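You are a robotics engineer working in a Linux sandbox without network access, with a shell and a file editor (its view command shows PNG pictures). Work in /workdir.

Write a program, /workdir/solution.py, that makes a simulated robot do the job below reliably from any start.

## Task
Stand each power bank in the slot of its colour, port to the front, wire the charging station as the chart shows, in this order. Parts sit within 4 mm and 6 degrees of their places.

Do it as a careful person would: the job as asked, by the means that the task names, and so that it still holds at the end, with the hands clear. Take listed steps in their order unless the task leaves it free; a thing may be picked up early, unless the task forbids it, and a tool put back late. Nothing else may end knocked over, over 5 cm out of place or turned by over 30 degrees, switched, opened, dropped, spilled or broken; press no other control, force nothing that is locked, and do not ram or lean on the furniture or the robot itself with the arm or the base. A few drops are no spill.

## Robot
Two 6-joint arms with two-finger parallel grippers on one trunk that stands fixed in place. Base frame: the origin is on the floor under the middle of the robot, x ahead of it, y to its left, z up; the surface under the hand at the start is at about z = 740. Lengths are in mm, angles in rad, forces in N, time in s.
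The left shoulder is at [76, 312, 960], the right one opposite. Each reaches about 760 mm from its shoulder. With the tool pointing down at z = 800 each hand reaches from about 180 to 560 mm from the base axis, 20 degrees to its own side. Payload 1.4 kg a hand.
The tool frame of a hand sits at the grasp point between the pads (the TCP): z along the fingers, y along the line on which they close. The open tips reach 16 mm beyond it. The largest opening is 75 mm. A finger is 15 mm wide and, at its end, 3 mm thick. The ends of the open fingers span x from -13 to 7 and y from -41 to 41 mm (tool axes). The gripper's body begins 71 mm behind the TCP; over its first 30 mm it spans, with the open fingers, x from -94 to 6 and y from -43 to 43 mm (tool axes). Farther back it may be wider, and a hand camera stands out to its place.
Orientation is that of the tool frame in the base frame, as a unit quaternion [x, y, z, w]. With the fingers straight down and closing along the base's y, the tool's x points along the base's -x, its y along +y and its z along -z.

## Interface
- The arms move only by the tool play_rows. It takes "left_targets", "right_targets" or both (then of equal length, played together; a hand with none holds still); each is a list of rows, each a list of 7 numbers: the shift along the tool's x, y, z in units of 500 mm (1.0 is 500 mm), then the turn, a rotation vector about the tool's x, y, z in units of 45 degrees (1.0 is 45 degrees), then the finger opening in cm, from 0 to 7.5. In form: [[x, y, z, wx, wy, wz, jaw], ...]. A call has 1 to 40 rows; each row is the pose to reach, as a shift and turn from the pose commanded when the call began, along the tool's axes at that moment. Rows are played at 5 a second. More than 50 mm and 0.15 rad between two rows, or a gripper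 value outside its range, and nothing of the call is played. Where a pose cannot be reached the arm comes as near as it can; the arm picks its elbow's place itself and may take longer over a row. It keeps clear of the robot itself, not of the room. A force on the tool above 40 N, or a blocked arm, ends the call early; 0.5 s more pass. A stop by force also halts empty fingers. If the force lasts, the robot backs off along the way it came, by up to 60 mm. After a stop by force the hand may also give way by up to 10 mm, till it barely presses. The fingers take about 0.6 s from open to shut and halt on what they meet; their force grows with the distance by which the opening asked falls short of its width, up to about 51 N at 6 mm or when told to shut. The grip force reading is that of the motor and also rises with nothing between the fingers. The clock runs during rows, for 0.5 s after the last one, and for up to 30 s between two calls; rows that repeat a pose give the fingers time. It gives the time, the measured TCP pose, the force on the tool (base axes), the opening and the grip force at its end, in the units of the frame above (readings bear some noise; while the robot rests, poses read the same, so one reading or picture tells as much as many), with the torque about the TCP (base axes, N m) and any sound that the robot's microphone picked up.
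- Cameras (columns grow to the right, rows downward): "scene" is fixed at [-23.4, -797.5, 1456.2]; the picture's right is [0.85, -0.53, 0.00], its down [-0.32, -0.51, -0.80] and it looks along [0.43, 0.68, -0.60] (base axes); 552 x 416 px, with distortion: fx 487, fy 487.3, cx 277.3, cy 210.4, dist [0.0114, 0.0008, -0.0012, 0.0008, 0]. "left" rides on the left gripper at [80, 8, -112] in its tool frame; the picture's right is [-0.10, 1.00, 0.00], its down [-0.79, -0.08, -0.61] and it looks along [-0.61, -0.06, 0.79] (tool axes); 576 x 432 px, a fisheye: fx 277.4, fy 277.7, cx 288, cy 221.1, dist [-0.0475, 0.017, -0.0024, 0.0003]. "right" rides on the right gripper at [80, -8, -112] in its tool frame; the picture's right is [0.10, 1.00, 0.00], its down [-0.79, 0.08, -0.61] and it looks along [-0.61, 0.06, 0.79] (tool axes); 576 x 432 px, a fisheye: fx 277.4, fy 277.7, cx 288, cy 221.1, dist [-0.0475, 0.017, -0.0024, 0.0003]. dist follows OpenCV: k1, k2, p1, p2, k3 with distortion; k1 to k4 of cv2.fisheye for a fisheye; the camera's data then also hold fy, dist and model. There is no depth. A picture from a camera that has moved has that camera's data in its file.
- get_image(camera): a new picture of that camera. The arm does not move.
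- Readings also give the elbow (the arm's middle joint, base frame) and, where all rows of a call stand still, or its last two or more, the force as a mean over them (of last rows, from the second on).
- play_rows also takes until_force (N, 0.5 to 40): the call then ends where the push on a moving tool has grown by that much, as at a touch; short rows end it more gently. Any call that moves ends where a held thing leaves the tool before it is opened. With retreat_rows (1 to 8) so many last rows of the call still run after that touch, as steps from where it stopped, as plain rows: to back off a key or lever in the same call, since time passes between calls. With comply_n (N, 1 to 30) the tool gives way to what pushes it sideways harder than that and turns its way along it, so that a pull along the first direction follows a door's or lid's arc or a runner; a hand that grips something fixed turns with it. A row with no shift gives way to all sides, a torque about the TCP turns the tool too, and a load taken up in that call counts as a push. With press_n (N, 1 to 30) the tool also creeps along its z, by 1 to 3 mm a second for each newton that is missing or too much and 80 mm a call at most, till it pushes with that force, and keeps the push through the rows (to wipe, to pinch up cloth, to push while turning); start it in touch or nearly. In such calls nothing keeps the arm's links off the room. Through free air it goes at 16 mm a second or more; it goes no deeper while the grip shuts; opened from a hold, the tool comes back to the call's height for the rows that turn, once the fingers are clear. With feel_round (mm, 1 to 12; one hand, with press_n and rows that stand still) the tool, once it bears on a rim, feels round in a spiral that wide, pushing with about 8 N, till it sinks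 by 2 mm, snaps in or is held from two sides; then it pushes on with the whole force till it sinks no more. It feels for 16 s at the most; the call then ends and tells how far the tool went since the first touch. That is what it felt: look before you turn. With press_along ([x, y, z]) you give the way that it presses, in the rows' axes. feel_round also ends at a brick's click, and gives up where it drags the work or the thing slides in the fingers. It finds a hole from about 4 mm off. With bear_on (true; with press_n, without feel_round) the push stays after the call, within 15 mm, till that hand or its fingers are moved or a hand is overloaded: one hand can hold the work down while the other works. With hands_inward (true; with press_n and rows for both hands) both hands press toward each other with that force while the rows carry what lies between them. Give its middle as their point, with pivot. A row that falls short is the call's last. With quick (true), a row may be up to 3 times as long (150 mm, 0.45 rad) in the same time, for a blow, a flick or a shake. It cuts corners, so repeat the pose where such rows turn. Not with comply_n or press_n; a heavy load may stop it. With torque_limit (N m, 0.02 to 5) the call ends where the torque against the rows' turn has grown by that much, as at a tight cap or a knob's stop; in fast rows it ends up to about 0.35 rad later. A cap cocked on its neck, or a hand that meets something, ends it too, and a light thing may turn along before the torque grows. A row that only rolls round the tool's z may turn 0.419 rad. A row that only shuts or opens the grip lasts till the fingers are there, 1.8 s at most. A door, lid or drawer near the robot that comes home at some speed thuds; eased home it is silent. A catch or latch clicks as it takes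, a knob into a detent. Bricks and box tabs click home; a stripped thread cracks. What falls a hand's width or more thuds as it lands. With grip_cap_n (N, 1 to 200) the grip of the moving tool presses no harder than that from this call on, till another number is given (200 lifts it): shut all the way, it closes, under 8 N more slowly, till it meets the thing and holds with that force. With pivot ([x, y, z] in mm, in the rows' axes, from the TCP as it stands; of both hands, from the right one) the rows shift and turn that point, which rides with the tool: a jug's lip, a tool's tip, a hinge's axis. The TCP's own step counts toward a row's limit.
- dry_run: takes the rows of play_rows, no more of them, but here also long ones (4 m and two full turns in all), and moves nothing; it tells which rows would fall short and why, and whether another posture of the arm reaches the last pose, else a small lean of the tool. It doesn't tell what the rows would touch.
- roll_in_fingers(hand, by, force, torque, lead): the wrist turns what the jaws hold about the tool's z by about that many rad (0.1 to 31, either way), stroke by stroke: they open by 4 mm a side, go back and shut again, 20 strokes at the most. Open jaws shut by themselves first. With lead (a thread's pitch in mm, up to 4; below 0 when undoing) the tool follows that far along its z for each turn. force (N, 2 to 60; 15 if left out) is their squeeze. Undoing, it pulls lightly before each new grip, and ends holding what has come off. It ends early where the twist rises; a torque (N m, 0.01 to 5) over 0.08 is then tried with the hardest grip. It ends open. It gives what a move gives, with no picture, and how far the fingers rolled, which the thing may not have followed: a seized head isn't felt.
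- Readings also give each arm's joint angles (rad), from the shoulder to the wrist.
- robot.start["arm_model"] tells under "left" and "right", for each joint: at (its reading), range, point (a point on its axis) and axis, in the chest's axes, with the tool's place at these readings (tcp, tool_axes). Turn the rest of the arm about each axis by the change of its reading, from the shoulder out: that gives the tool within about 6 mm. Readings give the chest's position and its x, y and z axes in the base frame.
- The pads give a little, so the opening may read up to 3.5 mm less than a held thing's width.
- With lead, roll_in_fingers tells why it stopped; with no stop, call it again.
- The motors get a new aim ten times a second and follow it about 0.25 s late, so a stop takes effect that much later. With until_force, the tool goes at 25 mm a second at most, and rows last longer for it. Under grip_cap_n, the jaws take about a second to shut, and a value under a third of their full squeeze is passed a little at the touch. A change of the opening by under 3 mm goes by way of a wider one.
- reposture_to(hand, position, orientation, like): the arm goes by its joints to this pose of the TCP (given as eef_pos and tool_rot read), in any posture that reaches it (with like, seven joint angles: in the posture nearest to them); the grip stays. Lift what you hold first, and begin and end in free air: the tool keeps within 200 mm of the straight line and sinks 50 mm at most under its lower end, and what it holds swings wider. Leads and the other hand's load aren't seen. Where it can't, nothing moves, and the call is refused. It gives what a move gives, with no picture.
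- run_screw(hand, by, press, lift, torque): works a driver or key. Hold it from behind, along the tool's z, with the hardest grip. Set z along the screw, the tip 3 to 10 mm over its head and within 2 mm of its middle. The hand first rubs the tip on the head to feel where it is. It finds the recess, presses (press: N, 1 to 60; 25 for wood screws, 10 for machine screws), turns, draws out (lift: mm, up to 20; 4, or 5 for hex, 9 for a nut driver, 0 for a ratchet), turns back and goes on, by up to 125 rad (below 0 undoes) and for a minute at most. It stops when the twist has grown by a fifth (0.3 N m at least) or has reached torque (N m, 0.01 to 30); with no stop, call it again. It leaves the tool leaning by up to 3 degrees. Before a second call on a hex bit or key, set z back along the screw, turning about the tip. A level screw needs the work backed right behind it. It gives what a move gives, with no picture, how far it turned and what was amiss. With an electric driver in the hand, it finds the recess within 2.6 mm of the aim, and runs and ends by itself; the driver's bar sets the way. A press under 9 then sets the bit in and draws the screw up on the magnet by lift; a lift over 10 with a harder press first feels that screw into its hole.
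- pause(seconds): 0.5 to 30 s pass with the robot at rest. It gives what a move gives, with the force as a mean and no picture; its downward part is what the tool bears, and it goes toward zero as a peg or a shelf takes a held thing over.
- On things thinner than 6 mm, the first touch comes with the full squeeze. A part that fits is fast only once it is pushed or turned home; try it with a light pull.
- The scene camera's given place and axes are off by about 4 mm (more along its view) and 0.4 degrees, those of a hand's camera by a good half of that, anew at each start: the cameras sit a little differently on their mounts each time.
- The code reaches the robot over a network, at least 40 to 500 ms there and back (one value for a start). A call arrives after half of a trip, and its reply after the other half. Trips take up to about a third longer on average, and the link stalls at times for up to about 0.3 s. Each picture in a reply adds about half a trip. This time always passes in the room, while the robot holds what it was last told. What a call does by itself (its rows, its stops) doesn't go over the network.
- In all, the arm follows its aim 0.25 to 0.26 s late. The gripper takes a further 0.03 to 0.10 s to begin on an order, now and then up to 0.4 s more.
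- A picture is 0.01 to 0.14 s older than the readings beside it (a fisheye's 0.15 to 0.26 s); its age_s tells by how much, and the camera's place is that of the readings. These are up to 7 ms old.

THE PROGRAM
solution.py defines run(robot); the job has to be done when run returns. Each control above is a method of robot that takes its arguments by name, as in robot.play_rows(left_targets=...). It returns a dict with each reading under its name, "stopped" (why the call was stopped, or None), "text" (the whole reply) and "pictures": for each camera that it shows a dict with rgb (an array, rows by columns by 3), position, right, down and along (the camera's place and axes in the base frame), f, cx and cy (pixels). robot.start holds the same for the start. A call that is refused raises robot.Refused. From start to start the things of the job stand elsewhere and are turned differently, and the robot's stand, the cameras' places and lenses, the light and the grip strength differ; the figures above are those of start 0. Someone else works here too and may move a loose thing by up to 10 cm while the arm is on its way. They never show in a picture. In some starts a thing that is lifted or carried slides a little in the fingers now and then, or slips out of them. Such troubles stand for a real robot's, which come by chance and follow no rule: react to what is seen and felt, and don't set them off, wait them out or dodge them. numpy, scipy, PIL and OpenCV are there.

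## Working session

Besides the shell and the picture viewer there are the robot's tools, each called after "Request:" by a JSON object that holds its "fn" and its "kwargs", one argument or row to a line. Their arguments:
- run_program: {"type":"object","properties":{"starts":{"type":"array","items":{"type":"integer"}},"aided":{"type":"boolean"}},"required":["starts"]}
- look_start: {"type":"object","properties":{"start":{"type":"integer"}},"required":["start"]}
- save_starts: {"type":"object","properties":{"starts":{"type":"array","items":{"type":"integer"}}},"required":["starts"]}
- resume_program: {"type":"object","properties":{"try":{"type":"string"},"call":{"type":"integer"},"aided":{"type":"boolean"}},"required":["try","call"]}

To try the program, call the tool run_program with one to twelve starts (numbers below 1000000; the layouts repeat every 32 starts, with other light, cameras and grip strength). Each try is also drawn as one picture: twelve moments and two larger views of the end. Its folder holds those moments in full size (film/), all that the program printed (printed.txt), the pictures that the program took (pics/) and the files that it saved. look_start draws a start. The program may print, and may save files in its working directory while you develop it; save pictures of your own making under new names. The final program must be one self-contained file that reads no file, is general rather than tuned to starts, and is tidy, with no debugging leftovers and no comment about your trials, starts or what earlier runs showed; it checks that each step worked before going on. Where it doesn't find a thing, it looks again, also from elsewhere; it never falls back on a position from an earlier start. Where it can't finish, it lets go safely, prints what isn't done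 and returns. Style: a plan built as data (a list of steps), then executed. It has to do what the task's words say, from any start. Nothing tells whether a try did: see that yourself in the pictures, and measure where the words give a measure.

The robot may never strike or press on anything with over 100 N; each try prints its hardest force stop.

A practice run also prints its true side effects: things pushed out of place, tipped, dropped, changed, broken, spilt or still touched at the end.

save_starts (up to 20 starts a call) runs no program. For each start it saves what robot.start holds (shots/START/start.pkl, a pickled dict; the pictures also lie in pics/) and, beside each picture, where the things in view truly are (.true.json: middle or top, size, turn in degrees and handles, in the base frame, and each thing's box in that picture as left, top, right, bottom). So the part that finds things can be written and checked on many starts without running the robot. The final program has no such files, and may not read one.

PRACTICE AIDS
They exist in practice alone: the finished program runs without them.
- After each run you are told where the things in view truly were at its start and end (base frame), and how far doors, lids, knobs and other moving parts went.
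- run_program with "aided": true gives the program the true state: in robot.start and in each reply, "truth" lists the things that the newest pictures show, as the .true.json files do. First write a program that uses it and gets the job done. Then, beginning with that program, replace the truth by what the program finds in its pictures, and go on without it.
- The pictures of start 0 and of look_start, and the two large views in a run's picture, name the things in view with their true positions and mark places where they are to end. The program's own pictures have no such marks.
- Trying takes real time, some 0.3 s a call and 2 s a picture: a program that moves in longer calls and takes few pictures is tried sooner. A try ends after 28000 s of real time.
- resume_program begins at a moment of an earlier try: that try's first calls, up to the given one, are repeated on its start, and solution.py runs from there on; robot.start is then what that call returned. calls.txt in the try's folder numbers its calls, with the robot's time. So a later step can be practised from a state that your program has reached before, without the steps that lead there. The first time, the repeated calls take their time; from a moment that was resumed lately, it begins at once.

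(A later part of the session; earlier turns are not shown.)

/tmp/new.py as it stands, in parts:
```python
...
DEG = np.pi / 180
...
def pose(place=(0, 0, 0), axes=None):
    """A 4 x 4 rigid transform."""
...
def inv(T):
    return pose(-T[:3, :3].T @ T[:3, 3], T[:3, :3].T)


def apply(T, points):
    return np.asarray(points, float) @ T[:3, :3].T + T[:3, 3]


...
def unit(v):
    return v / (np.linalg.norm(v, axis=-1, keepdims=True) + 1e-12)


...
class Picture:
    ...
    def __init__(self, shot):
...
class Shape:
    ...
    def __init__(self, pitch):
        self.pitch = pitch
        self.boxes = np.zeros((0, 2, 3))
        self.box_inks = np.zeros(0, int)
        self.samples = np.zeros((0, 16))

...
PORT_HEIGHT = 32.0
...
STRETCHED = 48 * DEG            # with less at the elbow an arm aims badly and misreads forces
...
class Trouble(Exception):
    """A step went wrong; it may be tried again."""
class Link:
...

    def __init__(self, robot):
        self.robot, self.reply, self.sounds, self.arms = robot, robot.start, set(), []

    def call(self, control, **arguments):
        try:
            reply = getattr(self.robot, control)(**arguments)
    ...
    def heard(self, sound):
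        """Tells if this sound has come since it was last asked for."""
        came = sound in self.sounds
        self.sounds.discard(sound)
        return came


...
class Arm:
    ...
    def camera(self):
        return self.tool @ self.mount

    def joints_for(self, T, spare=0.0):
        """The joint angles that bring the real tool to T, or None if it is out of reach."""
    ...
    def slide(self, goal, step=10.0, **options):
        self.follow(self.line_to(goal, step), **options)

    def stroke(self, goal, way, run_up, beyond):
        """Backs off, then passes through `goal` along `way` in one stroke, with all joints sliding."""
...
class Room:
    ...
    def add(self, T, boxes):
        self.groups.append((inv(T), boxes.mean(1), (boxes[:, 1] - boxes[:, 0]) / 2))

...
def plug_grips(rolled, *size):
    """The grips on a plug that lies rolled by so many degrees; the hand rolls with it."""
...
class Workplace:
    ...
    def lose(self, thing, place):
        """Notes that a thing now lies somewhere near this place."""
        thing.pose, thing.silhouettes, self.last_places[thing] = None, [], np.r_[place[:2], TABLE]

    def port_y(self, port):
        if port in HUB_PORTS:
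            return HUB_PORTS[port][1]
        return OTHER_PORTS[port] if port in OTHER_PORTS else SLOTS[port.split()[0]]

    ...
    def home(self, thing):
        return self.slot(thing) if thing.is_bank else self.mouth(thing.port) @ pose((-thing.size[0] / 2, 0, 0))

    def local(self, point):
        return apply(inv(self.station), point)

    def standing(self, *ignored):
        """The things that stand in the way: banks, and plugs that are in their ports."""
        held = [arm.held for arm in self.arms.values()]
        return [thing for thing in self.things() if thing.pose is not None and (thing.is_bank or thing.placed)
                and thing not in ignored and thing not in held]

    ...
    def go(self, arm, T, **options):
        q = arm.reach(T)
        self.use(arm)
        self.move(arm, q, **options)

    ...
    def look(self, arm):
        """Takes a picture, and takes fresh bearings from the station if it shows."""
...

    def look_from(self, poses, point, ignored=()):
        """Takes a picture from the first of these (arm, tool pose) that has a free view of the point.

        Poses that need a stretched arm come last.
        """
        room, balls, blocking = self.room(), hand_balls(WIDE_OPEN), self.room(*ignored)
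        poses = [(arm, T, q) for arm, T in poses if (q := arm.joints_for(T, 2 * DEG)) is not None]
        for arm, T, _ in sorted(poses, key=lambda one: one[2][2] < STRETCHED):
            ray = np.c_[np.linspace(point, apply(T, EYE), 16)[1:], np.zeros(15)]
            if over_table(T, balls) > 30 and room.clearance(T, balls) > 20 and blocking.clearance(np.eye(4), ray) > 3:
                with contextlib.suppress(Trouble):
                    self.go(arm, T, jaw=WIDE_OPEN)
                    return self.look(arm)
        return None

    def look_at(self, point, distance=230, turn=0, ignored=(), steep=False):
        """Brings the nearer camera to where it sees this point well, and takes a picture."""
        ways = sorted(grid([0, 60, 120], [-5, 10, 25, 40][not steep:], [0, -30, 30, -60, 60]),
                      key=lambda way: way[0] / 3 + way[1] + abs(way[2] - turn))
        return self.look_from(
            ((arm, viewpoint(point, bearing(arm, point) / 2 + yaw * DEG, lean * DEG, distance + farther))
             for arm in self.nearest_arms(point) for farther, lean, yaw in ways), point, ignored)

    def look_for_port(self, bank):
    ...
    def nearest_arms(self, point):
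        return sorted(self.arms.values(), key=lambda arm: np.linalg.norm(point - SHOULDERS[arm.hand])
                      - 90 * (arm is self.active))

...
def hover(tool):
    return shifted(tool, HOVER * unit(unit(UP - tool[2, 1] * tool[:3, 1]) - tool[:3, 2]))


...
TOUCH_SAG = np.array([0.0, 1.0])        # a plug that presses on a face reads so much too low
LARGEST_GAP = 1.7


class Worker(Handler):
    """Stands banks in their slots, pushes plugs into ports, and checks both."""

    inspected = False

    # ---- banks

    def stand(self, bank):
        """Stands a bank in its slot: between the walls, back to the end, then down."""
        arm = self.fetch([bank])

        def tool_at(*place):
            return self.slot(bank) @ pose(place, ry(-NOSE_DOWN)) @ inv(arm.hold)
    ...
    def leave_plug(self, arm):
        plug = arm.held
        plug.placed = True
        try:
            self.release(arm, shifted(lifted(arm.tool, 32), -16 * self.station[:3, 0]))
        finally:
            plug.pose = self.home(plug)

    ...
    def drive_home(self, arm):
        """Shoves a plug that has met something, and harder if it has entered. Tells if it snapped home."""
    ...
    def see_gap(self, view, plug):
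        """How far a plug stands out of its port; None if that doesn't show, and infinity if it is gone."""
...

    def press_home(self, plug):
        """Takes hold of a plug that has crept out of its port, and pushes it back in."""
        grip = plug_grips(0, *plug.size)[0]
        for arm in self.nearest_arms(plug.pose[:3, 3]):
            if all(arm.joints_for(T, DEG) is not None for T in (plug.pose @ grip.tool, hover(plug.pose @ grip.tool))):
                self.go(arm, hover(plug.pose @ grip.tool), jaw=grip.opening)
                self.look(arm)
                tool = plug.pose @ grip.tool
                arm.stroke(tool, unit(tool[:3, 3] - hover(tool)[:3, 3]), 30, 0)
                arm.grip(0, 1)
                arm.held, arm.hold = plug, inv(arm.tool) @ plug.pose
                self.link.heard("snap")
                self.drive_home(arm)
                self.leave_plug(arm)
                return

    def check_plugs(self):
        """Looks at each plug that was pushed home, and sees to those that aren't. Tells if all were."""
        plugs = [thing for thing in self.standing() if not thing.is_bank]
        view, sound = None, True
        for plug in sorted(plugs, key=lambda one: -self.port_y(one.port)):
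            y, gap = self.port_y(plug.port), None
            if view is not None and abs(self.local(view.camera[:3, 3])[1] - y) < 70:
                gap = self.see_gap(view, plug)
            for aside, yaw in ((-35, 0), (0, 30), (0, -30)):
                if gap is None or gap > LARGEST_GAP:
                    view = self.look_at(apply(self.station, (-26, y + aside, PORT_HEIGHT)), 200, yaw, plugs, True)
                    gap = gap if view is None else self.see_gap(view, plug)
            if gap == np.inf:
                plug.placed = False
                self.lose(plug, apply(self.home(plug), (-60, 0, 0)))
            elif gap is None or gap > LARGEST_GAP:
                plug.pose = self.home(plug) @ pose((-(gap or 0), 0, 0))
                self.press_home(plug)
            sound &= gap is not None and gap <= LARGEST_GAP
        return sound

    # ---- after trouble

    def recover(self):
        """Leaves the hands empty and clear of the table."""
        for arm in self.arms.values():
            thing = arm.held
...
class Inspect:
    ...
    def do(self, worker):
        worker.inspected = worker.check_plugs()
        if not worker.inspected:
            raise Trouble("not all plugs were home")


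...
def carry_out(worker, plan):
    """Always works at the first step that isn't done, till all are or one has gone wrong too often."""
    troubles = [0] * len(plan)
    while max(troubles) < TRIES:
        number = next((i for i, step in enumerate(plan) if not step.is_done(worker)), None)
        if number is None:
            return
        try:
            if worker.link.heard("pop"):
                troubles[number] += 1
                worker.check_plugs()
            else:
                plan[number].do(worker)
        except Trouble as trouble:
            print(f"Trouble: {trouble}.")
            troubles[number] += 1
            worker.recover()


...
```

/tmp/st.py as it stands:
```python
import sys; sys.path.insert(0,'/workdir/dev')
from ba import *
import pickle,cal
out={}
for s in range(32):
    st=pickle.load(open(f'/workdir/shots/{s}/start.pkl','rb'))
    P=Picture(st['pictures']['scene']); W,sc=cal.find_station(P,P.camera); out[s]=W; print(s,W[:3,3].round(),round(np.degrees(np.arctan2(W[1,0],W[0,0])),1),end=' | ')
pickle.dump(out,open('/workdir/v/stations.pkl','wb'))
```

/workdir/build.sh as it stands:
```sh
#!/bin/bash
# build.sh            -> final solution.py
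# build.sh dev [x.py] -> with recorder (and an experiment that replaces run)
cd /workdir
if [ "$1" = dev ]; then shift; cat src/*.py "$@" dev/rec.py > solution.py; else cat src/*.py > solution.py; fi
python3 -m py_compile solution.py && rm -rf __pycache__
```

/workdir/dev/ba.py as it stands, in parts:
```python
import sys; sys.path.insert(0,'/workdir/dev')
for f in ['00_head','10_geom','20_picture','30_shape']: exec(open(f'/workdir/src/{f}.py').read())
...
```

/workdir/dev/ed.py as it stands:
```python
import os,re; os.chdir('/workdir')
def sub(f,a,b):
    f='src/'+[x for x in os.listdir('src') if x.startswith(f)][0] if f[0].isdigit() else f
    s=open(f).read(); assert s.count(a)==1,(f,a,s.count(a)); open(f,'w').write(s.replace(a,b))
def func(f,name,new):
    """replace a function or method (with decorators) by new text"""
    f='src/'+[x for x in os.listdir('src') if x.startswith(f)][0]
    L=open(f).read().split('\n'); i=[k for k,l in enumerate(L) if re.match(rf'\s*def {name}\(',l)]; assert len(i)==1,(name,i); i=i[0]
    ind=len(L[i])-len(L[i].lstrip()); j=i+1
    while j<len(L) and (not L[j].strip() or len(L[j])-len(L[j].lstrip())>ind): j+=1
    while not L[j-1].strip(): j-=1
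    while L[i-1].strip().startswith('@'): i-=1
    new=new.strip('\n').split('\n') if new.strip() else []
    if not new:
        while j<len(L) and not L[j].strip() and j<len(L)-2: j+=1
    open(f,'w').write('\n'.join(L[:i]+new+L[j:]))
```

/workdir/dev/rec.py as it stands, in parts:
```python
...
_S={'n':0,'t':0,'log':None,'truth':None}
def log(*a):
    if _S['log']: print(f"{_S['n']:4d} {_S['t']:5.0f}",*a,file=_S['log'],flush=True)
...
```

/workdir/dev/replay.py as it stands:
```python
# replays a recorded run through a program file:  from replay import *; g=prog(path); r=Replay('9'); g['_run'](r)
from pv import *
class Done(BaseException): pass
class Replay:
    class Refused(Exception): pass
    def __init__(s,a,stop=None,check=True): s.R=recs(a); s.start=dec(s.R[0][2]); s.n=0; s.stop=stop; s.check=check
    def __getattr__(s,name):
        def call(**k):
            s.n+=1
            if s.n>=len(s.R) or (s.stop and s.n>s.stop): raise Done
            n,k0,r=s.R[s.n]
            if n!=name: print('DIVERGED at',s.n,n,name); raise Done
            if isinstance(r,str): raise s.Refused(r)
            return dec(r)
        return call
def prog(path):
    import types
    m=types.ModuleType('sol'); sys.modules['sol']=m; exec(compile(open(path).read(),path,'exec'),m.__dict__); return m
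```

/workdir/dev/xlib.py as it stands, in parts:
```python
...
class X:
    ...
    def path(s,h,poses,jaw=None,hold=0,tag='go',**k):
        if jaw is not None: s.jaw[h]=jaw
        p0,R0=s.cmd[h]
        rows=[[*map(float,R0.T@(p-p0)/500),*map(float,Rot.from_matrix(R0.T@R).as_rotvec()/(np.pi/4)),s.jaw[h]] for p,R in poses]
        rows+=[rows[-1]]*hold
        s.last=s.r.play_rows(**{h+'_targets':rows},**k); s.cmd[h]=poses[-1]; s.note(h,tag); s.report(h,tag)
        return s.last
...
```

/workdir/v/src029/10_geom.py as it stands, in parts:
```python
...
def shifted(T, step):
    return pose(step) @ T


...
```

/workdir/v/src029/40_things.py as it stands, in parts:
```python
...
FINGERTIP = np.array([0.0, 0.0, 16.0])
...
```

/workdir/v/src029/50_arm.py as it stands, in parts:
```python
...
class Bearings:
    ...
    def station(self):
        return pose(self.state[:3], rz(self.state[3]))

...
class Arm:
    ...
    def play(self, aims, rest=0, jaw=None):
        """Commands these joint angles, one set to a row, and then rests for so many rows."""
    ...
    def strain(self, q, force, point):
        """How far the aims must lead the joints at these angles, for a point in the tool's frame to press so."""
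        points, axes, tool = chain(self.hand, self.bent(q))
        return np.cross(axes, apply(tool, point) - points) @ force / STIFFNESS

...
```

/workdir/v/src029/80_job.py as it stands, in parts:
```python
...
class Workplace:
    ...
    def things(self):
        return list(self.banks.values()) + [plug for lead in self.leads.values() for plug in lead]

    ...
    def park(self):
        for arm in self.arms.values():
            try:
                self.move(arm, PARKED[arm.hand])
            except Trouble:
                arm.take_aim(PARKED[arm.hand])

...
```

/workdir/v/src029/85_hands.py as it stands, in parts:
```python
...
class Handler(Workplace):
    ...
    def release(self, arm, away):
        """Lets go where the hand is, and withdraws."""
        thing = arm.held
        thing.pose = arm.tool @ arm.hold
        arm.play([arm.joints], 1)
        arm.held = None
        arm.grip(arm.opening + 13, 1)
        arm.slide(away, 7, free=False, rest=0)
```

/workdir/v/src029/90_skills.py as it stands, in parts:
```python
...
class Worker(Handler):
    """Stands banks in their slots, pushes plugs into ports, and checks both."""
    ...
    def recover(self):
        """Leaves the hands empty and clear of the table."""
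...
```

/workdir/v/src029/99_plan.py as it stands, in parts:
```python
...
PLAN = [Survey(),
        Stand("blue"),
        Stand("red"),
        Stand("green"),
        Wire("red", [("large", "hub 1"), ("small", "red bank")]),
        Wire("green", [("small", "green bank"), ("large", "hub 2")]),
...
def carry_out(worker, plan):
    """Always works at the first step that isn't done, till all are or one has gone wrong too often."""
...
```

```bash
cd /workdir; for s in 1013 1031 1043; do echo "#### $s"; grep -B9 -A8 "TROUBLE" runs/029_start$s/log.txt | cut -c1-200; done; echo "#### 1015"; sed -n 64,80p runs/029_start1015/log.txt | cut -c1-200; sed -n 253,262p runs/029_start1015/log.txt | cut -c1-200
```

```text
#### 1013
 272   634   TOUCH round hub IN [-0.5 -0.5 -1.2] -1.2
 273   637 HEARD snap
 273   637   AFTER True [ 8.91 -0.73 -0.83]
 273   637 release black round plug [-13.1 -76.6  31. ] h-0.3 p-0.5 r0.7
 276   641 === connect black round plug supply
 278   645 look [-130. -321.] right st True
 278   645 found black round plug [-126.8 -298.9    5.3] h-75.1 p0.0 r0.0 283 turn 75 | no truth
 280   650 see_again True [-126.8 -300.8    5.1] h-76.7 p0.0 r0.0 fit 1.00/44 st True | true round [333.0, -189.0, 745.0] h-77 tilt90 z[740.0, 751.0]
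 280   650 close_on right black round plug [ 334.1 -190.5  742.7] yaw-77 lean-28 roll0 open 25 cost 0.2
 280   650 TROUBLE in stroke : out of the right arm's reach
 280   650 recover
 280   650 === connect black round plug supply
 282   656 look [-127. -301.] right st True
 282   656 found black round plug [-127.3 -298.7    5.3] h-78.0 p0.0 r-0.0 234 turn 78 | true round [333.0, -189.0, 745.0] h-77 tilt90 z[740.0, 751.0]
 285   666 see_again True [-127.5 -301.     5.6] h-77.4 p0.0 r-0.0 fit 0.99/40 st False | true round [333.0, -189.0, 745.0] h-77 tilt90 z[740.0, 751.0]
 285   666 close_on left black round plug [ 333.4 -190.6  744.2] yaw-77 lean-40 roll-0 open 25 cost 0.4
 286   670   stroke miss [ 0.9 -0.6  1.8] F [-3.1, 6.8, 4.7]
 287   671   shut 9.9
#### 1031
 140   292 === connect blue large plug hub 3
 142   298 look [207. 297.] left st False
 142   298 found blue small plug [236.9 303.4   4.5] h-80.2 p-0.0 r-0.0 259 turn 80 | true small [755.0, 213.0, 744.0] h-83 tilt90 z[740.0, 749.0]
 142   298 found blue large plug [198.9 298.7   4.5] h-81.8 p-0.0 r0.0 227 turn 82 | true large [716.0, 207.0, 744.0] h-83 tilt90 z[740.0, 749.0]
 144   301 see_again True [206.3 298.6   4.3] h-82.4 p0.0 r0.0 fit 0.94/53 st True | true large [716.0, 207.0, 744.0] h-83 tilt90 z[740.0, 749.0]
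 144   301 close_on left blue large plug [717.3 209.6 746.4] yaw-52 lean-44 roll6 open 42 cost 5.1
 145   305   stroke miss [1.4 1.4 0.1] F [-9.5, 1.2, 1.6]
 146   306   shut 0.0
 147   308 SHORT left hand out of reach, approached as far as the arm can: row 1 (row 1: the arm is stretched; short by 0.0 mm and 0.052 rad)
 149   310 TROUBLE in grip : the left arm fell short
 149   310 recover
 149   310 === connect blue large plug hub 3
 151   314 look [206. 299.] left st True
 151   314 found blue large plug [221.8 293.    4.4] h-58.4 p0.0 r0.0 310 turn 58 | true large [729.0, 202.0, 744.0] h-58 tilt90 z[740.0, 749.0]
 153   316 look [237. 303.] left st True
 155   321 see_again True [221.2 291.4   2.7] h-57.7 p0.0 r-0.0 fit 0.97/58 st False | true large [729.0, 202.0, 744.0] h-58 tilt90 z[740.0, 749.0]
 155   321 close_on left blue large plug [731.8 202.2 744.9] yaw-28 lean-44 roll6 open 42 cost 5.1
 156   325   stroke miss [2.5 1.1 1.5] F [-10.6, 1.6, 1.7]
#### 1043
 247   558 see_again True [ 198.2 -358.4   -0.6] h78.0 p0.0 r0.0 fit 0.97/47 st False | no truth
 247   558 close_on right black round plug [ 708.6 -399.   740.4] yaw48 lean-44 roll-6 open 36 cost 5.1
 248   561   stroke miss [ 9.6 -1.7  2.7] F [-9.9, 3.0, 0.7]
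 249   565   stroke miss [ 4.4 -1.   1.4] F [-9.0, 1.0, 3.0]
 250   566   shut 9.7
 251   568 holding 9.7 hold [-3.2  0.  -1.1] h-0.0 p42.1 r-0.0
 251   568 lay -1
 253   584 lose black round plug [-130. -321.]
 255   588 see_held True fit 0.76/12 change [ 2.1  0.  -1.   0.  19.6  0. ] open 9.7 st True
 255   588 TROUBLE in push_in : the black round plug has slid in the fingers
 255   588 recover
 256   589   shut 9.7
 256   589 rest black round plug [-126.   -36.    33.7] h60.0 p-0.0 r0.0 [384.  -77.  777.5] yaw60 lean-62 roll-0
 256   589 lose black round plug [-128. -281.]
 258   596 release black round plug [-128.5  -36.2   30.8] h60.5 p0.2 r-0.0
 261   600 === connect black round plug hub IN
 263   605 look [-128. -281.] right st True
 263   605 found black round plug [-152.2 -298.6    5.4] h-65.2 p-0.0 r-0.0 263 turn 65 | no truth
#### 1015
  92   219 see_port green bank True [ 0.83  0.69 -0.93] st True | true power [560.0, 110.0, 774.0] h0 tilt0 z[746.0, 802.0]
  92   219 === connect red large plug hub 1
  94   223 look [-169.  251.] left st True
  94   223 found red small plug [-142.6  272.7    4.1] h-61.2 p-0.0 r0.0 246 turn 61 | true small [367.0, 183.0, 744.0] h-62 tilt90 z[740.0, 749.0]
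  94   223 found red large plug [-177.9  253.7    4.1] h-60.8 p-0.0 r0.0 231 turn 61 | true large [332.0, 163.0, 744.0] h-62 tilt90 z[740.0, 749.0]
  96   227 see_again True [-177.5  253.     3.8] h-61.8 p-0.0 r0.0 fit 0.98/58 st True | true large [332.0, 163.0, 744.0] h-62 tilt90 z[740.0, 749.0]
  96   227 close_on left red large plug [332.3 163.7 743.1] yaw-62 lean-33 roll0 open 30 cost 0.0
  97   232   stroke miss [-3.4  2.2  1.6] F [-3.8, 3.9, 15.2]
  98   233 STOPPED stopped in row 1 (left hand): the force on the tool passed its limit at 40 N (the readings are from after the stop); the commanded pose is now the measured one
 100   235 TROUBLE in grip : stopped in row 1 (left hand): the force on the tool passed its limit at 40 N (the readings are from after the stop); the commanded pose is now the measured one
 100   235 recover
 100   235 === connect red large plug hub 1
 102   239 look [-178.  253.] left st True
 102   239 found red large plug [-177.   252.8    4. ] h-60.2 p-0.0 r0.0 236 turn 60 | true large [333.0, 162.0, 744.0] h-61 tilt90 z[740.0, 749.0]
 102   239 found red small plug [-132.5  277.3    4. ] h-57.7 p0.0 r0.0 262 turn 58 | true small [376.0, 188.0, 744.0] h-58 tilt90 z[740.0, 749.0]
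 104   245 see_again True [-176.9  252.3    3.7] h-61.4 p-0.0 r0.0 fit 0.99/58 st True | true large [333.0, 162.0, 744.0] h-61 tilt90 z[740.0, 749.0]
 104   245 close_on left red large plug [333.3 163.1 742.9] yaw-61 lean-33 roll0 open 30 cost 0.0
 298   777 see_gap blue bank 2.6 st True
 298   777 press_home blue small plug
 301   786   stroke miss [ 0.5 -1.4  0.5] F [-4.1, 2.0, 1.2]
 302   787   shut 11.7
 302   787   TOUCH small blue bank [ 2.8 -1.1 -1.5] 0.0
 305   797 STOPPED stopped in row 9 (left hand): the arm was blocked; the commanded pose is now the measured one
 307   799   AFTER False [ 4.1   1.69 -0.3 ]
 307   799 release blue small plug [-14.2 153.3  33.7] h0.2 p-0.5 r-0.2
 312   808 look [-26.  41.] left st True
 312   808 see_gap hub 1 -0.6 st True
```

```bash
cd /workdir; python3 dev/st.py 29
```

```text
029 1012 red    large hub 1       .        |  [-101 268 4] h64  269 turn -64          .                11.8
029 1012 green  small green bank  R.       |  [-131 33 4] h-59  257 turn 60           .                14.8
029 1012 blue   large hub 3       L.       |  [-144 248 4] h89  267 turn -90          .                11.8
029 1012 yellow large hub DOCK    L.       |  [-134 -322 4] h-92  271 turn 93         .                11.8
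029 1012 black  round hub IN      KL.      |  [-151 -300 5] h-86  268 turn 87         .                9.8
029 1013 red    large hub 1       .        |  [-122 177 4] h63  297 turn -64          .                11.9
029 1013 green  small green bank  R.       |  [-135 -4 4] h-78  254 turn 78           .                15.0
029 1013 blue   large hub 3       KRL.     |  [-160 224 4] h88  265 turn -88          .                11.6
029 1013 yellow large hub DOCK    L.       |  [-164 -308 4] h-105  263 turn 105       .                11.6
029 1013 black  round hub IN      L.       |  [-126 -298 5] h-75  283 turn 75         T.               9.9
029 1014 red    large hub 1       ...      |  [-72 162 4] h36  288 turn -36           .                12.0
029 1014 green  small green bank  .        |  [-124 16 4] h-72  275 turn 72           .                14.6
029 1014 blue   large hub 3       L.       |  [-134 233. 4] h71  281 turn -71         .                11.6
029 1014 yellow large hub DOCK    L.       |  [-132 -322 4] h-91  276 turn 92         ..               11.8
029 1014 black  round hub IN      L.       |  [-157 -292 5] h-87  263 turn 87         .                9.6
029 1015 red    large hub 1       T.       |  [-102. 257 4. ] h63  299 turn -63       .                11.7
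029 1015 green  small green bank  .        |  [-136 25 4] h-65  278 turn 65           .                14.7
029 1015 blue   large hub 3       L...     |  [-144 234 4] h80  276 turn -80          ..               11.7
029 1015 yellow large hub DOCK    L.       |  [-161. -314 4] h-101  270 turn 101      .                11.7
029 1015 black  round hub IN      KL.      |  [-163 -292. 5] h-88  267 turn 89        .............    9.9 11.7 11.7 11.7
029 1021 red    large hub 1       .        |  [-74. 211 4] h43  289 turn -43          .                11.7
029 1021 green  small green bank  R.       |  [-72 17 4] h-60  277 turn 61            .                14.8
029 1021 blue   large hub 3       L.       |  [-151 233 4] h86  272 turn -86          .                11.7
029 1021 yellow large hub DOCK    L.       |  [-132 -321 4] h-89  280 turn 89         .                11.7
029 1021 black  round hub IN      KRL.     |  [-160 -351 5] h-99  277 turn 100        .                9.9
029 1024 red    large hub 1       ..       |  [-103. 190 4] h51  298 turn -52         .                11.7
029 1024 green  small green bank  .        |  [-139. 1 4] h-79  287 turn 80           .                14.8
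029 1024 blue   large hub 3       L.       |  [-158 227 4] h87  272 turn -87          .                11.7
029 1024 yellow large hub DOCK    L.       |  [-173. -310 4] h-104  262 turn 104      .                11.7
029 1024 black  round hub IN      L.       |  [-157 -294 5] h-87  266 turn 87         .                9.8
029 1025 red    large hub 1       .        |  [-72 191 4] h38  279 turn -39           .                11.6
029 1025 green  small green bank  R..      |  [-126 -4 4] h-76  253 turn 76           .                14.9
029 1025 blue   large hub 3       L.       |  [-134. 227 4] h66  277 turn -67         ..               11.6
029 1025 yellow large hub DOCK    L.       |  [-130 -323 4] h-90  278 turn 90         .                11.6
029 1025 black  round hub IN      L.       |  [-124 -295 5] h-73  284 turn 74         .                9.9
029 1026 red    large hub 1       .        |  [-121 258. 4] h71  289 turn -71         .                11.8
029 1026 green  small green bank  R.       |  [-147 -9 4] h-85  256 turn 85           .                14.8
029 1026 blue   large hub 3       L.       |  [-126 233 4] h63  277 turn -63          .                11.8
029 1026 yellow large hub DOCK    L..      |  [-147 -318 4] h-96  265 turn 96         ..               11.8
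029 1026 black  round hub IN      KL.      |  [-126 -361 5] h-88  273 turn 88         ..               9.9
029 1028 red    large hub 1       ..       |  [-92 259 4] h58  296 turn -58           .                11.8
029 1028 green  small green bank  RRL.     |  [-172 -5 4] h-98  265 turn 99           .                14.6
029 1028 blue   small blue bank   KL..     |  [-181 -60 4] h-94  263 turn 95          .                14.8
029 1028 yellow large hub DOCK    L.       |  [-159. -314 4] h-99  266 turn 99        .                11.8
029 1028 black  round hub IN      L.       |  [-143 -295 5] h-82  278 turn 82         .                9.8
029 1030 red    large hub 1       .        |  [-118 249 4. ] h69  294 turn -69        .                11.8
029 1030 green  small green bank  R..      |  [-107 5 3] h-67  260 turn 68            .                14.7
029 1030 blue   small blue bank   KL.      |  [-180 -64 3] h-92  263 turn 93          .                14.8
029 1030 yellow large hub DOCK    L.       |  [-137 -318 4. ] h-90  274 turn 91       ....             11.8
029 1030 black  round hub IN      L....    |  [-148 -350 5. ] h-92  269 turn 93       .                9.7
029 1031 red    large hub 1       .        |  [-44 188 4] h24  277 turn -25           .                11.7
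029 1031 green  small green bank  .        |  [-122 15 4] h-70  274 turn 71           .                14.8
029 1031 blue   large hub 3       TL.      |  [-110 242 4] h54  287 turn -55          .                11.7
029 1031 yellow large hub DOCK    L.       |  [-157 -311 4] h-101  267 turn 102       .                11.7
029 1031 black  round hub IN      L.       |  [-107 -323 5] h-106  290 turn 106       .                9.7
029 1043 red    large hub 1       ..       |  [-95 263 4] h62  285 turn -63           .                11.8
029 1043 green  small green bank  RL..     |  [-136 -87 4] h-95  271 turn 95          ....             14.7
029 1043 blue   large hub 3       L..      |  [-159 227 4] h87  267 turn -87          .                11.8
029 1043 yellow small dock        .        |  [ -32 -265 4] h-15  270 turn 16         .                14.7
029 1043 black  round hub IN      LTRL.    |  [-164 -347. 5] h-85  258 turn 85        .                10.1
```

```bash
cd /workdir; cat > /tmp/e5.py <<'EOF'
import sys; sys.path.insert(0,'/workdir/dev')
from ed import *
func('90','press_home','''
    def press_home(self, plug):
        """Takes hold of a plug that may have crept out of its port, and pushes it in. Tells if it was there."""
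        ways = [(arm, grip) for grip in plug_grips(0, *plug.size)[:3] for arm in self.nearest_arms(plug.pose[:3, 3])
                if all(arm.joints_for(T, DEG) is not None
                       for T in (plug.pose @ grip.tool, hover(plug.pose @ grip.tool)))]
        if not ways:
            raise Trouble(f"the {plug} is out of reach")
        arm, grip = ways[0]
        self.go(arm, hover(plug.pose @ grip.tool), jaw=grip.opening)
        self.look(arm)
        tool = plug.pose @ grip.tool
        arm.stroke(tool, unit(tool[:3, 3] - hover(tool)[:3, 3]), 30, 0)
        arm.grip(0, 1)
        if arm.opening < plug.size.min() - 4:
            arm.slide(hover(tool), free=False)
            return False
        arm.held, arm.hold = plug, inv(arm.tool) @ plug.pose
        self.link.heard("snap")
        try:
            self.drive_home(arm)
            self.pressed.add(plug)
        finally:
            self.leave_plug(arm)
        return True
''')
func('90','check_plugs','''
    def check_plugs(self):
        """Looks at each plug that was pushed home, and sees to those that aren't. Tells if none needed that.

        Where the pictures leave a doubt, one more hard push settles it.
        """
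        plugs = [thing for thing in self.standing() if not thing.is_bank]
        view, sound = None, True
        for plug in sorted(plugs, key=lambda one: -self.port_y(one.port)):
            y, gap = self.port_y(plug.port), None
            most = LARGEST_GAP + BANK_PLAY * plug.port.endswith("bank")
            if view is not None and abs(self.local(view.camera[:3, 3])[1] - y) < 70:
                gap = self.see_gap(view, plug)
            for aside, yaw in ((-35, 0), (0, 30), (0, -30)):
                if gap is None or gap > most:
                    view = self.look_at(apply(self.station, (-26, y + aside, PORT_HEIGHT)), 200, yaw, plugs, True)
                    gap = gap if view is None else self.see_gap(view, plug)
            if gap == np.inf or (gap is None or gap > most) and plug not in self.pressed:
                sound = False
                if gap != np.inf:
                    plug.pose = self.home(plug) @ pose((-(gap or 0), 0, 0))
                if gap == np.inf or not self.press_home(plug):
                    plug.placed = False
                    self.lose(plug, apply(self.home(plug), (-60, 0, 0)))
        return sound
''')
sub('90','''LARGEST_GAP = 1.7
''','''LARGEST_GAP = 1.7               # between a plug that is home and the face round its port
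BANK_PLAY = 0.6                 # a bank may stand so far before the end of its slot
''')
sub('90','''    inspected = False
''','''    def __init__(self, robot):
        super().__init__(robot)
        self.pressed = set()            # the plugs that have been pushed home a second time
        self.inspected = False
''')
sub('99','''                troubles[number] += 1
                worker.check_plugs()
''','''                troubles[number] += 1
                worker.pressed.clear()
                worker.check_plugs()
''')
sub('99','raise Trouble("not all plugs were home")','raise Trouble("not all plugs were seen to be home")')
sub('80','''    def look_from(self, poses, point, ignored=()):
        """Takes a picture from the first of these (arm, tool pose) that has a free view of the point.

        Poses that need a stretched arm come last.
''','''    def look_from(self, poses, point, ignored=(), elbow=STRETCHED):
        """Takes a picture from the first of these (arm, tool pose) that has a free view of the point.

        Poses with less than this angle at the elbow come last.
''')
sub('80',"key=lambda one: one[2][2] < STRETCHED","key=lambda one: one[2][2] < elbow")
sub('80',"""for farther, lean, yaw in ways), point, ignored)""","""for farther, lean, yaw in ways),
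            point, ignored, 0 if steep else STRETCHED)""")
EOF
python3 /tmp/e5.py; awk 'length>120' src/*.py; ./build.sh dev; python3 - <<'EOF'
import sys; sys.path.insert(0,'/workdir/dev')
from replay import *
cat=''.join(open(f).read() for f in sorted(glob.glob('/workdir/src/*.py'))); open('/tmp/new.py','w').write(cat); m=prog('/tmp/new.py')
for g in m.plug_grips(0,26.,13.,9.)[:5]: print(g.opening,g.cost,g.tool.round(2)[:3].tolist())
EOF
cat dev/snap.py; head -3 runs/029_start1015/calls.txt; sed -n 288,293p runs/029_start1015/calls.txt
```

```text
27.0 0.0 [[-0.84, 0.0, 0.54, -9.71], [0.0, 1.0, 0.0, 0.0], [-0.54, 0.0, -0.84, 12.19]]
27.0 0.25 [[-0.88, 0.0, 0.47, -8.51], [0.0, 1.0, 0.0, 0.0], [-0.47, 0.0, -0.88, 12.44]]
27.0 0.35 [[-0.77, 0.0, 0.64, -11.28], [0.0, 1.0, 0.0, 0.0], [-0.64, 0.0, -0.77, 11.61]]
27.0 0.6 [[-0.71, 0.0, 0.71, -12.31], [0.0, 1.0, 0.0, 0.0], [-0.71, 0.0, -0.71, 11.06]]
27.0 0.65 [[-0.94, 0.0, 0.34, -6.47], [0.0, 1.0, 0.0, 0.0], [-0.34, 0.0, -0.94, 12.59]]
# snap.py RUN N : state of the program just before call N+1 -> v/snap.pkl
from replay import *
import io,contextlib
def snapshot(a,n):
    m=prog(rdir(a)+'/solution.py'); ws=[]; oi=m.Workplace.__init__
    def init(s,*a): oi(s,*a); ws.append(s)
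    m.Workplace.__init__=init; r=Replay(a,n)
    try:
        with contextlib.redirect_stdout(io.StringIO()): m._run(r)
    except Done: pass
    w=ws[0]; T=w.things(); ix=lambda t:None if t is None else T.index(t)
    return dict(b=(w.bearings.state,w.bearings.covariance),active=w.active and w.active.hand,bare=w.bare,chart=w.chart,tangled=w.tangled,last_places={ix(t):p for t,p in w.last_places.items()},
      arms={h:{**{k:v for k,v in a.__dict__.items() if k in('aim','jaw','learnt','mount','hold')},'held':ix(a.held)} for h,a in w.arms.items()},
      things=[{k:v for k,v in t.__dict__.items() if k not in('shape',)} for t in T],last=[x[2] for x in r.R[:n+1] if isinstance(x[2],dict) and 'left_eef_pos' in x[2]][-1])
if __name__=='__main__': pickle.dump(snapshot(sys.argv[1],int(sys.argv[2])),open('/workdir/v/snap.pkl','wb'))
1 1.2 s reposture_to
2 2.5 s reposture_to
3 7.3 s play_rows
288 752.9 s play_rows
289 755.1 s play_rows
290 758.9 s play_rows
291 764.4 s play_rows
292 764.9 s get_image
293 768.3 s play_rows
```

```bash
cd /workdir; grep -l "HEARD.*pop" runs/0[12]*/log.txt; grep -h "HEARD" runs/02[2-9]*/log.txt | awk '{print $4,$5}' | sort | uniq -c; grep -h "TROUBLE" runs/02[5-9]*/log.txt | cut -c12-110 | sed 's/row [0-9]*//' | sort | uniq -c | sort -rn; cat runs/027*/printed.txt | cut -c1-120 | sort | uniq -c
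```

```text
runs/015_start0/log.txt
runs/016_start0/log.txt
runs/016_start8/log.txt
runs/022_start37/log.txt
runs/023_start51/log.txt
runs/024_start19/log.txt
      5 pop 
    377 snap 
      1 thud 
      3 TROUBLE in move : stopped in  (left hand): the held thing left the tool; the commanded pose i
      2 TROUBLE in stand : the red bank doesn't go into its slot
      2 TROUBLE in move : stopped in  (right hand): the force on the tool passed its limit at 40 N (t
      2 TROUBLE in move : stopped in  (left hand): the held thing left the tool; the commanded pose is
      2 TROUBLE in grip : stopped in  (right hand): the force on the tool passed its limit at 40 N (th
      2 TROUBLE in grip : stopped in  (left hand): the force on the tool passed its limit at 40 N (the
      1 TROUBLE in stroke : out of the right arm's reach
      1 TROUBLE in stroke : out of the left arm's reach
      1 TROUBLE in stand : the green bank doesn't stand right
      1 TROUBLE in push_in : the yellow small plug has slid in the fingers
      1 TROUBLE in push_in : the black round plug has slid in the fingers
      1 TROUBLE in grip : the left arm fell short
      1 The black round plug is let go where it is: stopped in row 4 (right hand): the force on the tool passed its limit at 40 
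      2 Trouble: stopped in row 1 (right hand): the force on the tool passed its limit at 40 N (the readings are from after the 
      1 Trouble: stopped in row 18 (right hand): the force on the tool passed its limit at 40 N (the readings are from after the
      2 Trouble: stopped in row 5 (right hand): the force on the tool passed its limit at 40 N (the readings are from after the 
      1 Trouble: stopped in row 8 (left hand): the held thing left the tool; the commanded pose is now the measured one.
      1 Trouble: stopped in row 9 (left hand): the held thing left the tool; the commanded pose is now the measured one.
```

```bash
cd /workdir; for r in 022_start37 023_start51 024_start19; do echo "### $r"; grep -B7 -A12 "HEARD.*pop" runs/$r/log.txt | cut -c1-170 | head -48; done
```

```text
### 022_start37
 366   824 look [-86.  -7.] right st True
 366   824 found yellow small plug [-74.5  -5.1   5. ] h85.2 p0.0 r-0.0 300 turn -85 | true small [385.0, -40.0, 744.0] h83 tilt90 z[740.0, 749.0]
 368   828 see_again True [-74.4   0.3   5.4] h84.3 p0.0 r-0.0 fit 0.83/37 st True | true small [385.0, -40.0, 744.0] h83 tilt90 z[740.0, 749.0]
 368   828 close_on right yellow small plug [390.  -54.3 743.6] yaw82 lean-33 roll-0 open 27 cost 0.0
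 369   831   stroke miss [0.6 0.7 0.3] F [-3.6, -3.0, 4.3]
 370   833   shut 11.8
 371   835 holding 11.8 hold [-0.4  0.   0.8] h-0.0 p33.2 r-0.0
 372   840 HEARD pop
 373   840 see_held False fit 0.38/6 change [0. 0. 0. 0. 0. 0.] open 11.8 st True
 376   847   stroke miss [-6.1 -3.  -5.2] F [-5.0, -0.4, 0.4]
 376   847   TOUCH small dock [-6.  -3.3 -5.9] -7.8
 377   850   AFTER False [ 0.72 -2.5  -7.29]
 378   854   stroke miss [-0.3 -1.  -3.1] F [-4.9, -0.7, 0.4]
 378   854   TOUCH small dock [-0.3  0.1 -1.5] -1.5
 380   860 STOPPED stopped in row 10 (right hand): the arm was blocked; the commanded pose is now the measured one
 380   860 HEARD snap
 382   861   AFTER True [ 7.68 -0.51 -1.7 ]
 382   861 release yellow small plug [ -11.3 -165.4   30.1] h-0.2 p-0.6 r-0.2
 385   866 === connect black round plug hub IN
 387   872 look [ 184. -332.] right st False
### 023_start51
 508  1160 see_again True [-117.   210.5    2.5] h-154.1 p-0.0 r-0.0 fit 0.39/20 st True | true small [386.0, 167.0, 747.0] h-148 tilt90 z[740.0, 755.0]
 510  1163 see_again True [-116.9  209.6    2.5] h-151.5 p-0.0 r-0.0 fit 0.35/18 st True | true small [386.0, 167.0, 747.0] h-148 tilt90 z[740.0, 755.0]
 510  1163 close_on left green small plug [377.4 157.8 743.3] yaw25 lean-33 roll0 open 27 cost 1.5
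 511  1166   stroke miss [-0.5 -0.6  2.8] F [-3.4, -0.1, 8.4]
 512  1168   shut 13.9
 513  1170 holding 13.9 hold [-1.5  0.  -0.7] h-180.0 p-33.0 r0.0
 513  1170 rest green small plug [-126.   -36.     4.5] h135.0 p-0.0 r-0.0 [355.2 -88.1 747.9] yaw-48 lean-33 roll0
 514  1175 HEARD pop
 515  1177 release green small plug [-124.8  -35.4    4.8] h135.0 p0.0 r-0.2
 521  1192 look [-125.  -35.] right st True
 523  1195 look [-125.  -35.] right st True
 525  1198 look [-103.   38.] right st True
 525  1198 found green small plug [-120.7  -14.9    4.2] h-37.1 p0.0 r90.0 281 turn -323 | true small [383.0, -55.0, 748.0] h147 tilt87 z[740.0, 757.0]
 527  1202 see_again True [-113.3  -23.8    4.1] h-47.1 p0.0 r90.0 fit 0.50/23 st True | true small [383.0, -55.0, 748.0] h147 tilt87 z[740.0, 757.0]
 529  1205 see_again False [-113.3  -23.8    4.1] h-47.1 p0.0 r90.0 fit 0.41/19 st True | true small [383.0, -55.0, 748.0] h147 tilt87 z[740.0, 757.0]
 531  1210 look [-113.  -24.] right st True
 533  1213 look [-113.  -24.] right st True
 535  1216 look [-103.   38.] right st True
 537  1219 look [-120.   60.] right st True
 537  1219 found green small plug [-119.5  -16.     4. ] h-37.5 p0.0 r90.0 290 turn -323 | true small [383.0, -55.0, 748.0] h147 tilt87 z[740.0, 757.0]
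### 024_start19
 241  1251 see_held True fit 0.92/45 change [ 0.1 -0.  -0.1 -0.1  0.   0. ] open 21.6 st True
 244  1258   stroke miss [-1.2 -1.3 -0.6] F [1.7, -0.8, 8.4]
 244  1258 TROUBLE in stand : the red bank doesn't go into its slot
 244  1258 recover
 245  1260   shut 21.6
 246  1263 rest red bank [-82. 206.  28.] h-0.0 p0.0 r0.0 [411.6 152.3 774.5] yaw-3 lean-16 roll0
 248  1267 see_held True fit 0.77/37 change [ 2.8  0.  -0.2 -0.  -1.2 -0. ] open 21.6 st True
 249  1270 HEARD pop
 249  1270 release red bank [-78.7 207.2  30.1] h0.3 p-0.7 r0.1
 252  1276 === stand red bank
 254  1278 look [-79. 207.] left st True
 256  1283 look [-80. 206.] left st True
 256  1283 found red bank [-79.6 205.4  26. ] h-178.6 p-0.0 r-0.0 231 turn 179 | true power [429.0, 166.0, 770.0] h-179 tilt3 z[740.0, 801.0]
 258  1287 see_again True [-76.  206.4  28.4] h-179.0 p-0.0 r-0.0 fit 0.90/72 st True | true power [429.0, 166.0, 770.0] h-179 tilt3 z[740.0, 801.0]
 258  1287 close_on left red bank [417.2 152.6 778.2] yaw-2 lean-15 roll0 open 46 cost 0.0
 259  1291   stroke miss [0.9 0.6 0.2] F [-0.2, -0.6, 1.9]
 260  1293   shut 21.6
 261  1294 holding 21.6 hold [-2.7  0.  -7.3] h-180.0 p-14.9 r0.0
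 261  1294 rest red bank [-60. 316.  28.] h75.0 p-0.0 r-0.0 [438.4 260.5 777.7] yaw-108 lean-15 roll0
 263  1301 see_held True fit 0.63/31 change [ 2.5  0.1  0.4 -0.2 -2.1  0.2] open 21.6 st True
--
 596  2202 see_again True [-38.7 250.3   7.7] h166.3 p-0.0 r0.0 fit 0.62/26 st True | true small [468.0, 211.0, 748.0] h162 tilt77 z[739.0, 757.0]
 596  2202 close_on left red small plug [458.  194.8 751.5] yaw-2 lean-45 roll-0 open 31 cost 3.6
 597  2207   stroke miss [-3.4 -0.1 -2.4] F [-7.5, 1.0, 7.3]
 598  2208   shut 11.9
 599  2210 holding 11.9 hold [1.2 0.  2.7] h180.0 p-45.1 r-0.0
 599  2210 rest red small plug [-38.  360.    4.5] h90.0 p-0.0 r0.0 [463.1 303.5 745.9] yaw-93 lean-45 roll-0
 599  2210 lose red large plug [-27. 263.]
 600  2217 HEARD pop
 601  2220 release red small plug [-40.3 359.3   7.6] h89.9 p0.4 r0.6
 606  2230 look [-27. 263.] left st True
 606  2230 found red large plug [-64.5 199.4   0.3] h-24.7 p0.0 r0.0 284 turn 25 | true large [444.0, 162.0, 744.0] h-24 tilt90 z[740.0, 749.0]
 606  2230 found red small plug [-36.7 361.8   0.3] h94.1 p-0.0 r0.0 258 turn -94 | true small [471.0, 320.0, 746.0] h94 tilt85 z[739.0, 752.0]
 608  2235 see_again True [-62.  200.    1.1] h-23.9 p0.0 r0.0 fit 0.99/58 st True | true large [444.0, 162.0, 744.0] h-24 tilt90 z[740.0, 749.0]
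 608  2235 close_on left red large plug [430.2 146.4 744. ] yaw-27 lean-33 roll0 open 30 cost 0.0
 609  2240   stroke miss [-3.8  1.9  3.4] F [-8.8, 4.0, 11.7]
 610  2241   shut 14.8
 611  2243 holding 14.8 hold [ 0.3  0.  -2.9] h0.0 p33.1 r-0.0
 611  2243 lose red small plug [-49. 313.]
 613  2248 see_held True fit 0.93/15 change [ 3.   0.   0.9 -0.  -2.2  0. ] open 14.8 st True
 616  2256   stroke miss [ 2.   1.9 -1.5] F [-5.6, 4.1, 0.0]
--
 746  2607 see_again True [-58.8 350.5   6.7] h45.7 p0.0 r90.0 fit 0.93/42 st True | true small [447.0, 307.0, 749.0] h-44 tilt79 z[739.0, 759.0]
 746  2607 close_on left green small plug [440.8 295.4 747.4] yaw43 lean-33 roll0 open 23 cost 0.0
 747  2611   stroke miss [-3.1 -1.2  0.7] F [-1.8, -1.4, 7.8]
 748  2612   shut 7.9
 749  2615 holding 7.9 hold [3.6 0.  0.2] h0.0 p32.9 r90.0
 749  2615 rest green small plug [-126.   514.    20.7] h72.4 p31.8 r25.7 [383.3 459.3 765.3] yaw117 lean22 roll-50
```

```bash
cd /workdir; cat > /tmp/e6.py <<'EOF'
import sys; sys.path.insert(0,'/workdir/dev')
from ed import *
sub('90','''        try:
            self.drive_home(arm)
            self.pressed.add(plug)
        finally:
            self.leave_plug(arm)
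''','''        self.drive_home(arm)
        self.pressed.add(plug)
        self.leave_plug(arm)
''')
sub('90','''                arm.held = None
                with contextlib.suppress(Trouble):
''','''                arm.held = None
            if arm.jaw == 0:
                with contextlib.suppress(Trouble):
''')
EOF
python3 /tmp/e6.py; cat > dev/x22.py <<'EOF'

# experiment: do the job, then pull one plug out of its latch, and let the plan repair that
def run(robot):
    _S['cap']=560; w=Worker(robot); carry_out(w,PLAN); print('first',all(t.placed for t in w.things()),w.inspected,_S['n'])
    if not w.inspected: return w.park()
    rng=np.random.default_rng(int(abs(robot.start['left_eef_pos'][0])*10))
    plug=[t for t in w.things() if not t.is_bank][rng.integers(10)]; more=rng.choice([0,0,2,20]); x=w.station[:3,0]
    grip=plug_grips(0,*plug.size)[0]; arm=w.nearest_arms(plug.pose[:3,3])[0]
    try:
        w.go(arm,hover(plug.pose@grip.tool),jaw=grip.opening); w.look(arm); tool=plug.pose@grip.tool
        arm.stroke(tool,unit(tool[:3,3]-hover(tool)[:3,3]),30,0); arm.grip(0,1); arm.held,arm.hold=plug,inv(arm.tool)@plug.pose; tool=arm.tool; q=arm.joints
        for f in (6,9,12,15,19,24):
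            with contextlib.suppress(Trouble): arm.play([q+arm.strain(q,-f*x,FINGERTIP),arm.joints],1)
            if 'pop' in w.link.sounds: break
        if more: arm.slide(shifted(arm.tool,-more*x),3,free=False)
        print('pulled',plug,plug.port,f,(arm.tool-tool)[:3,3].round(1),'pop' in w.link.sounds); log('=== PULLED',plug,plug.port)
        w.leave_plug(arm)
    except Trouble as e: print('test:',e); arm.held=None; w.recover()
    w.inspected=False; carry_out(w,PLAN); w.park(); print('second',all(t.placed for t in w.things()),w.inspected)
EOF
./build.sh dev dev/x22.py; mkdir -p v/src030; cp src/* v/src030/
```

```text
(no output)
```

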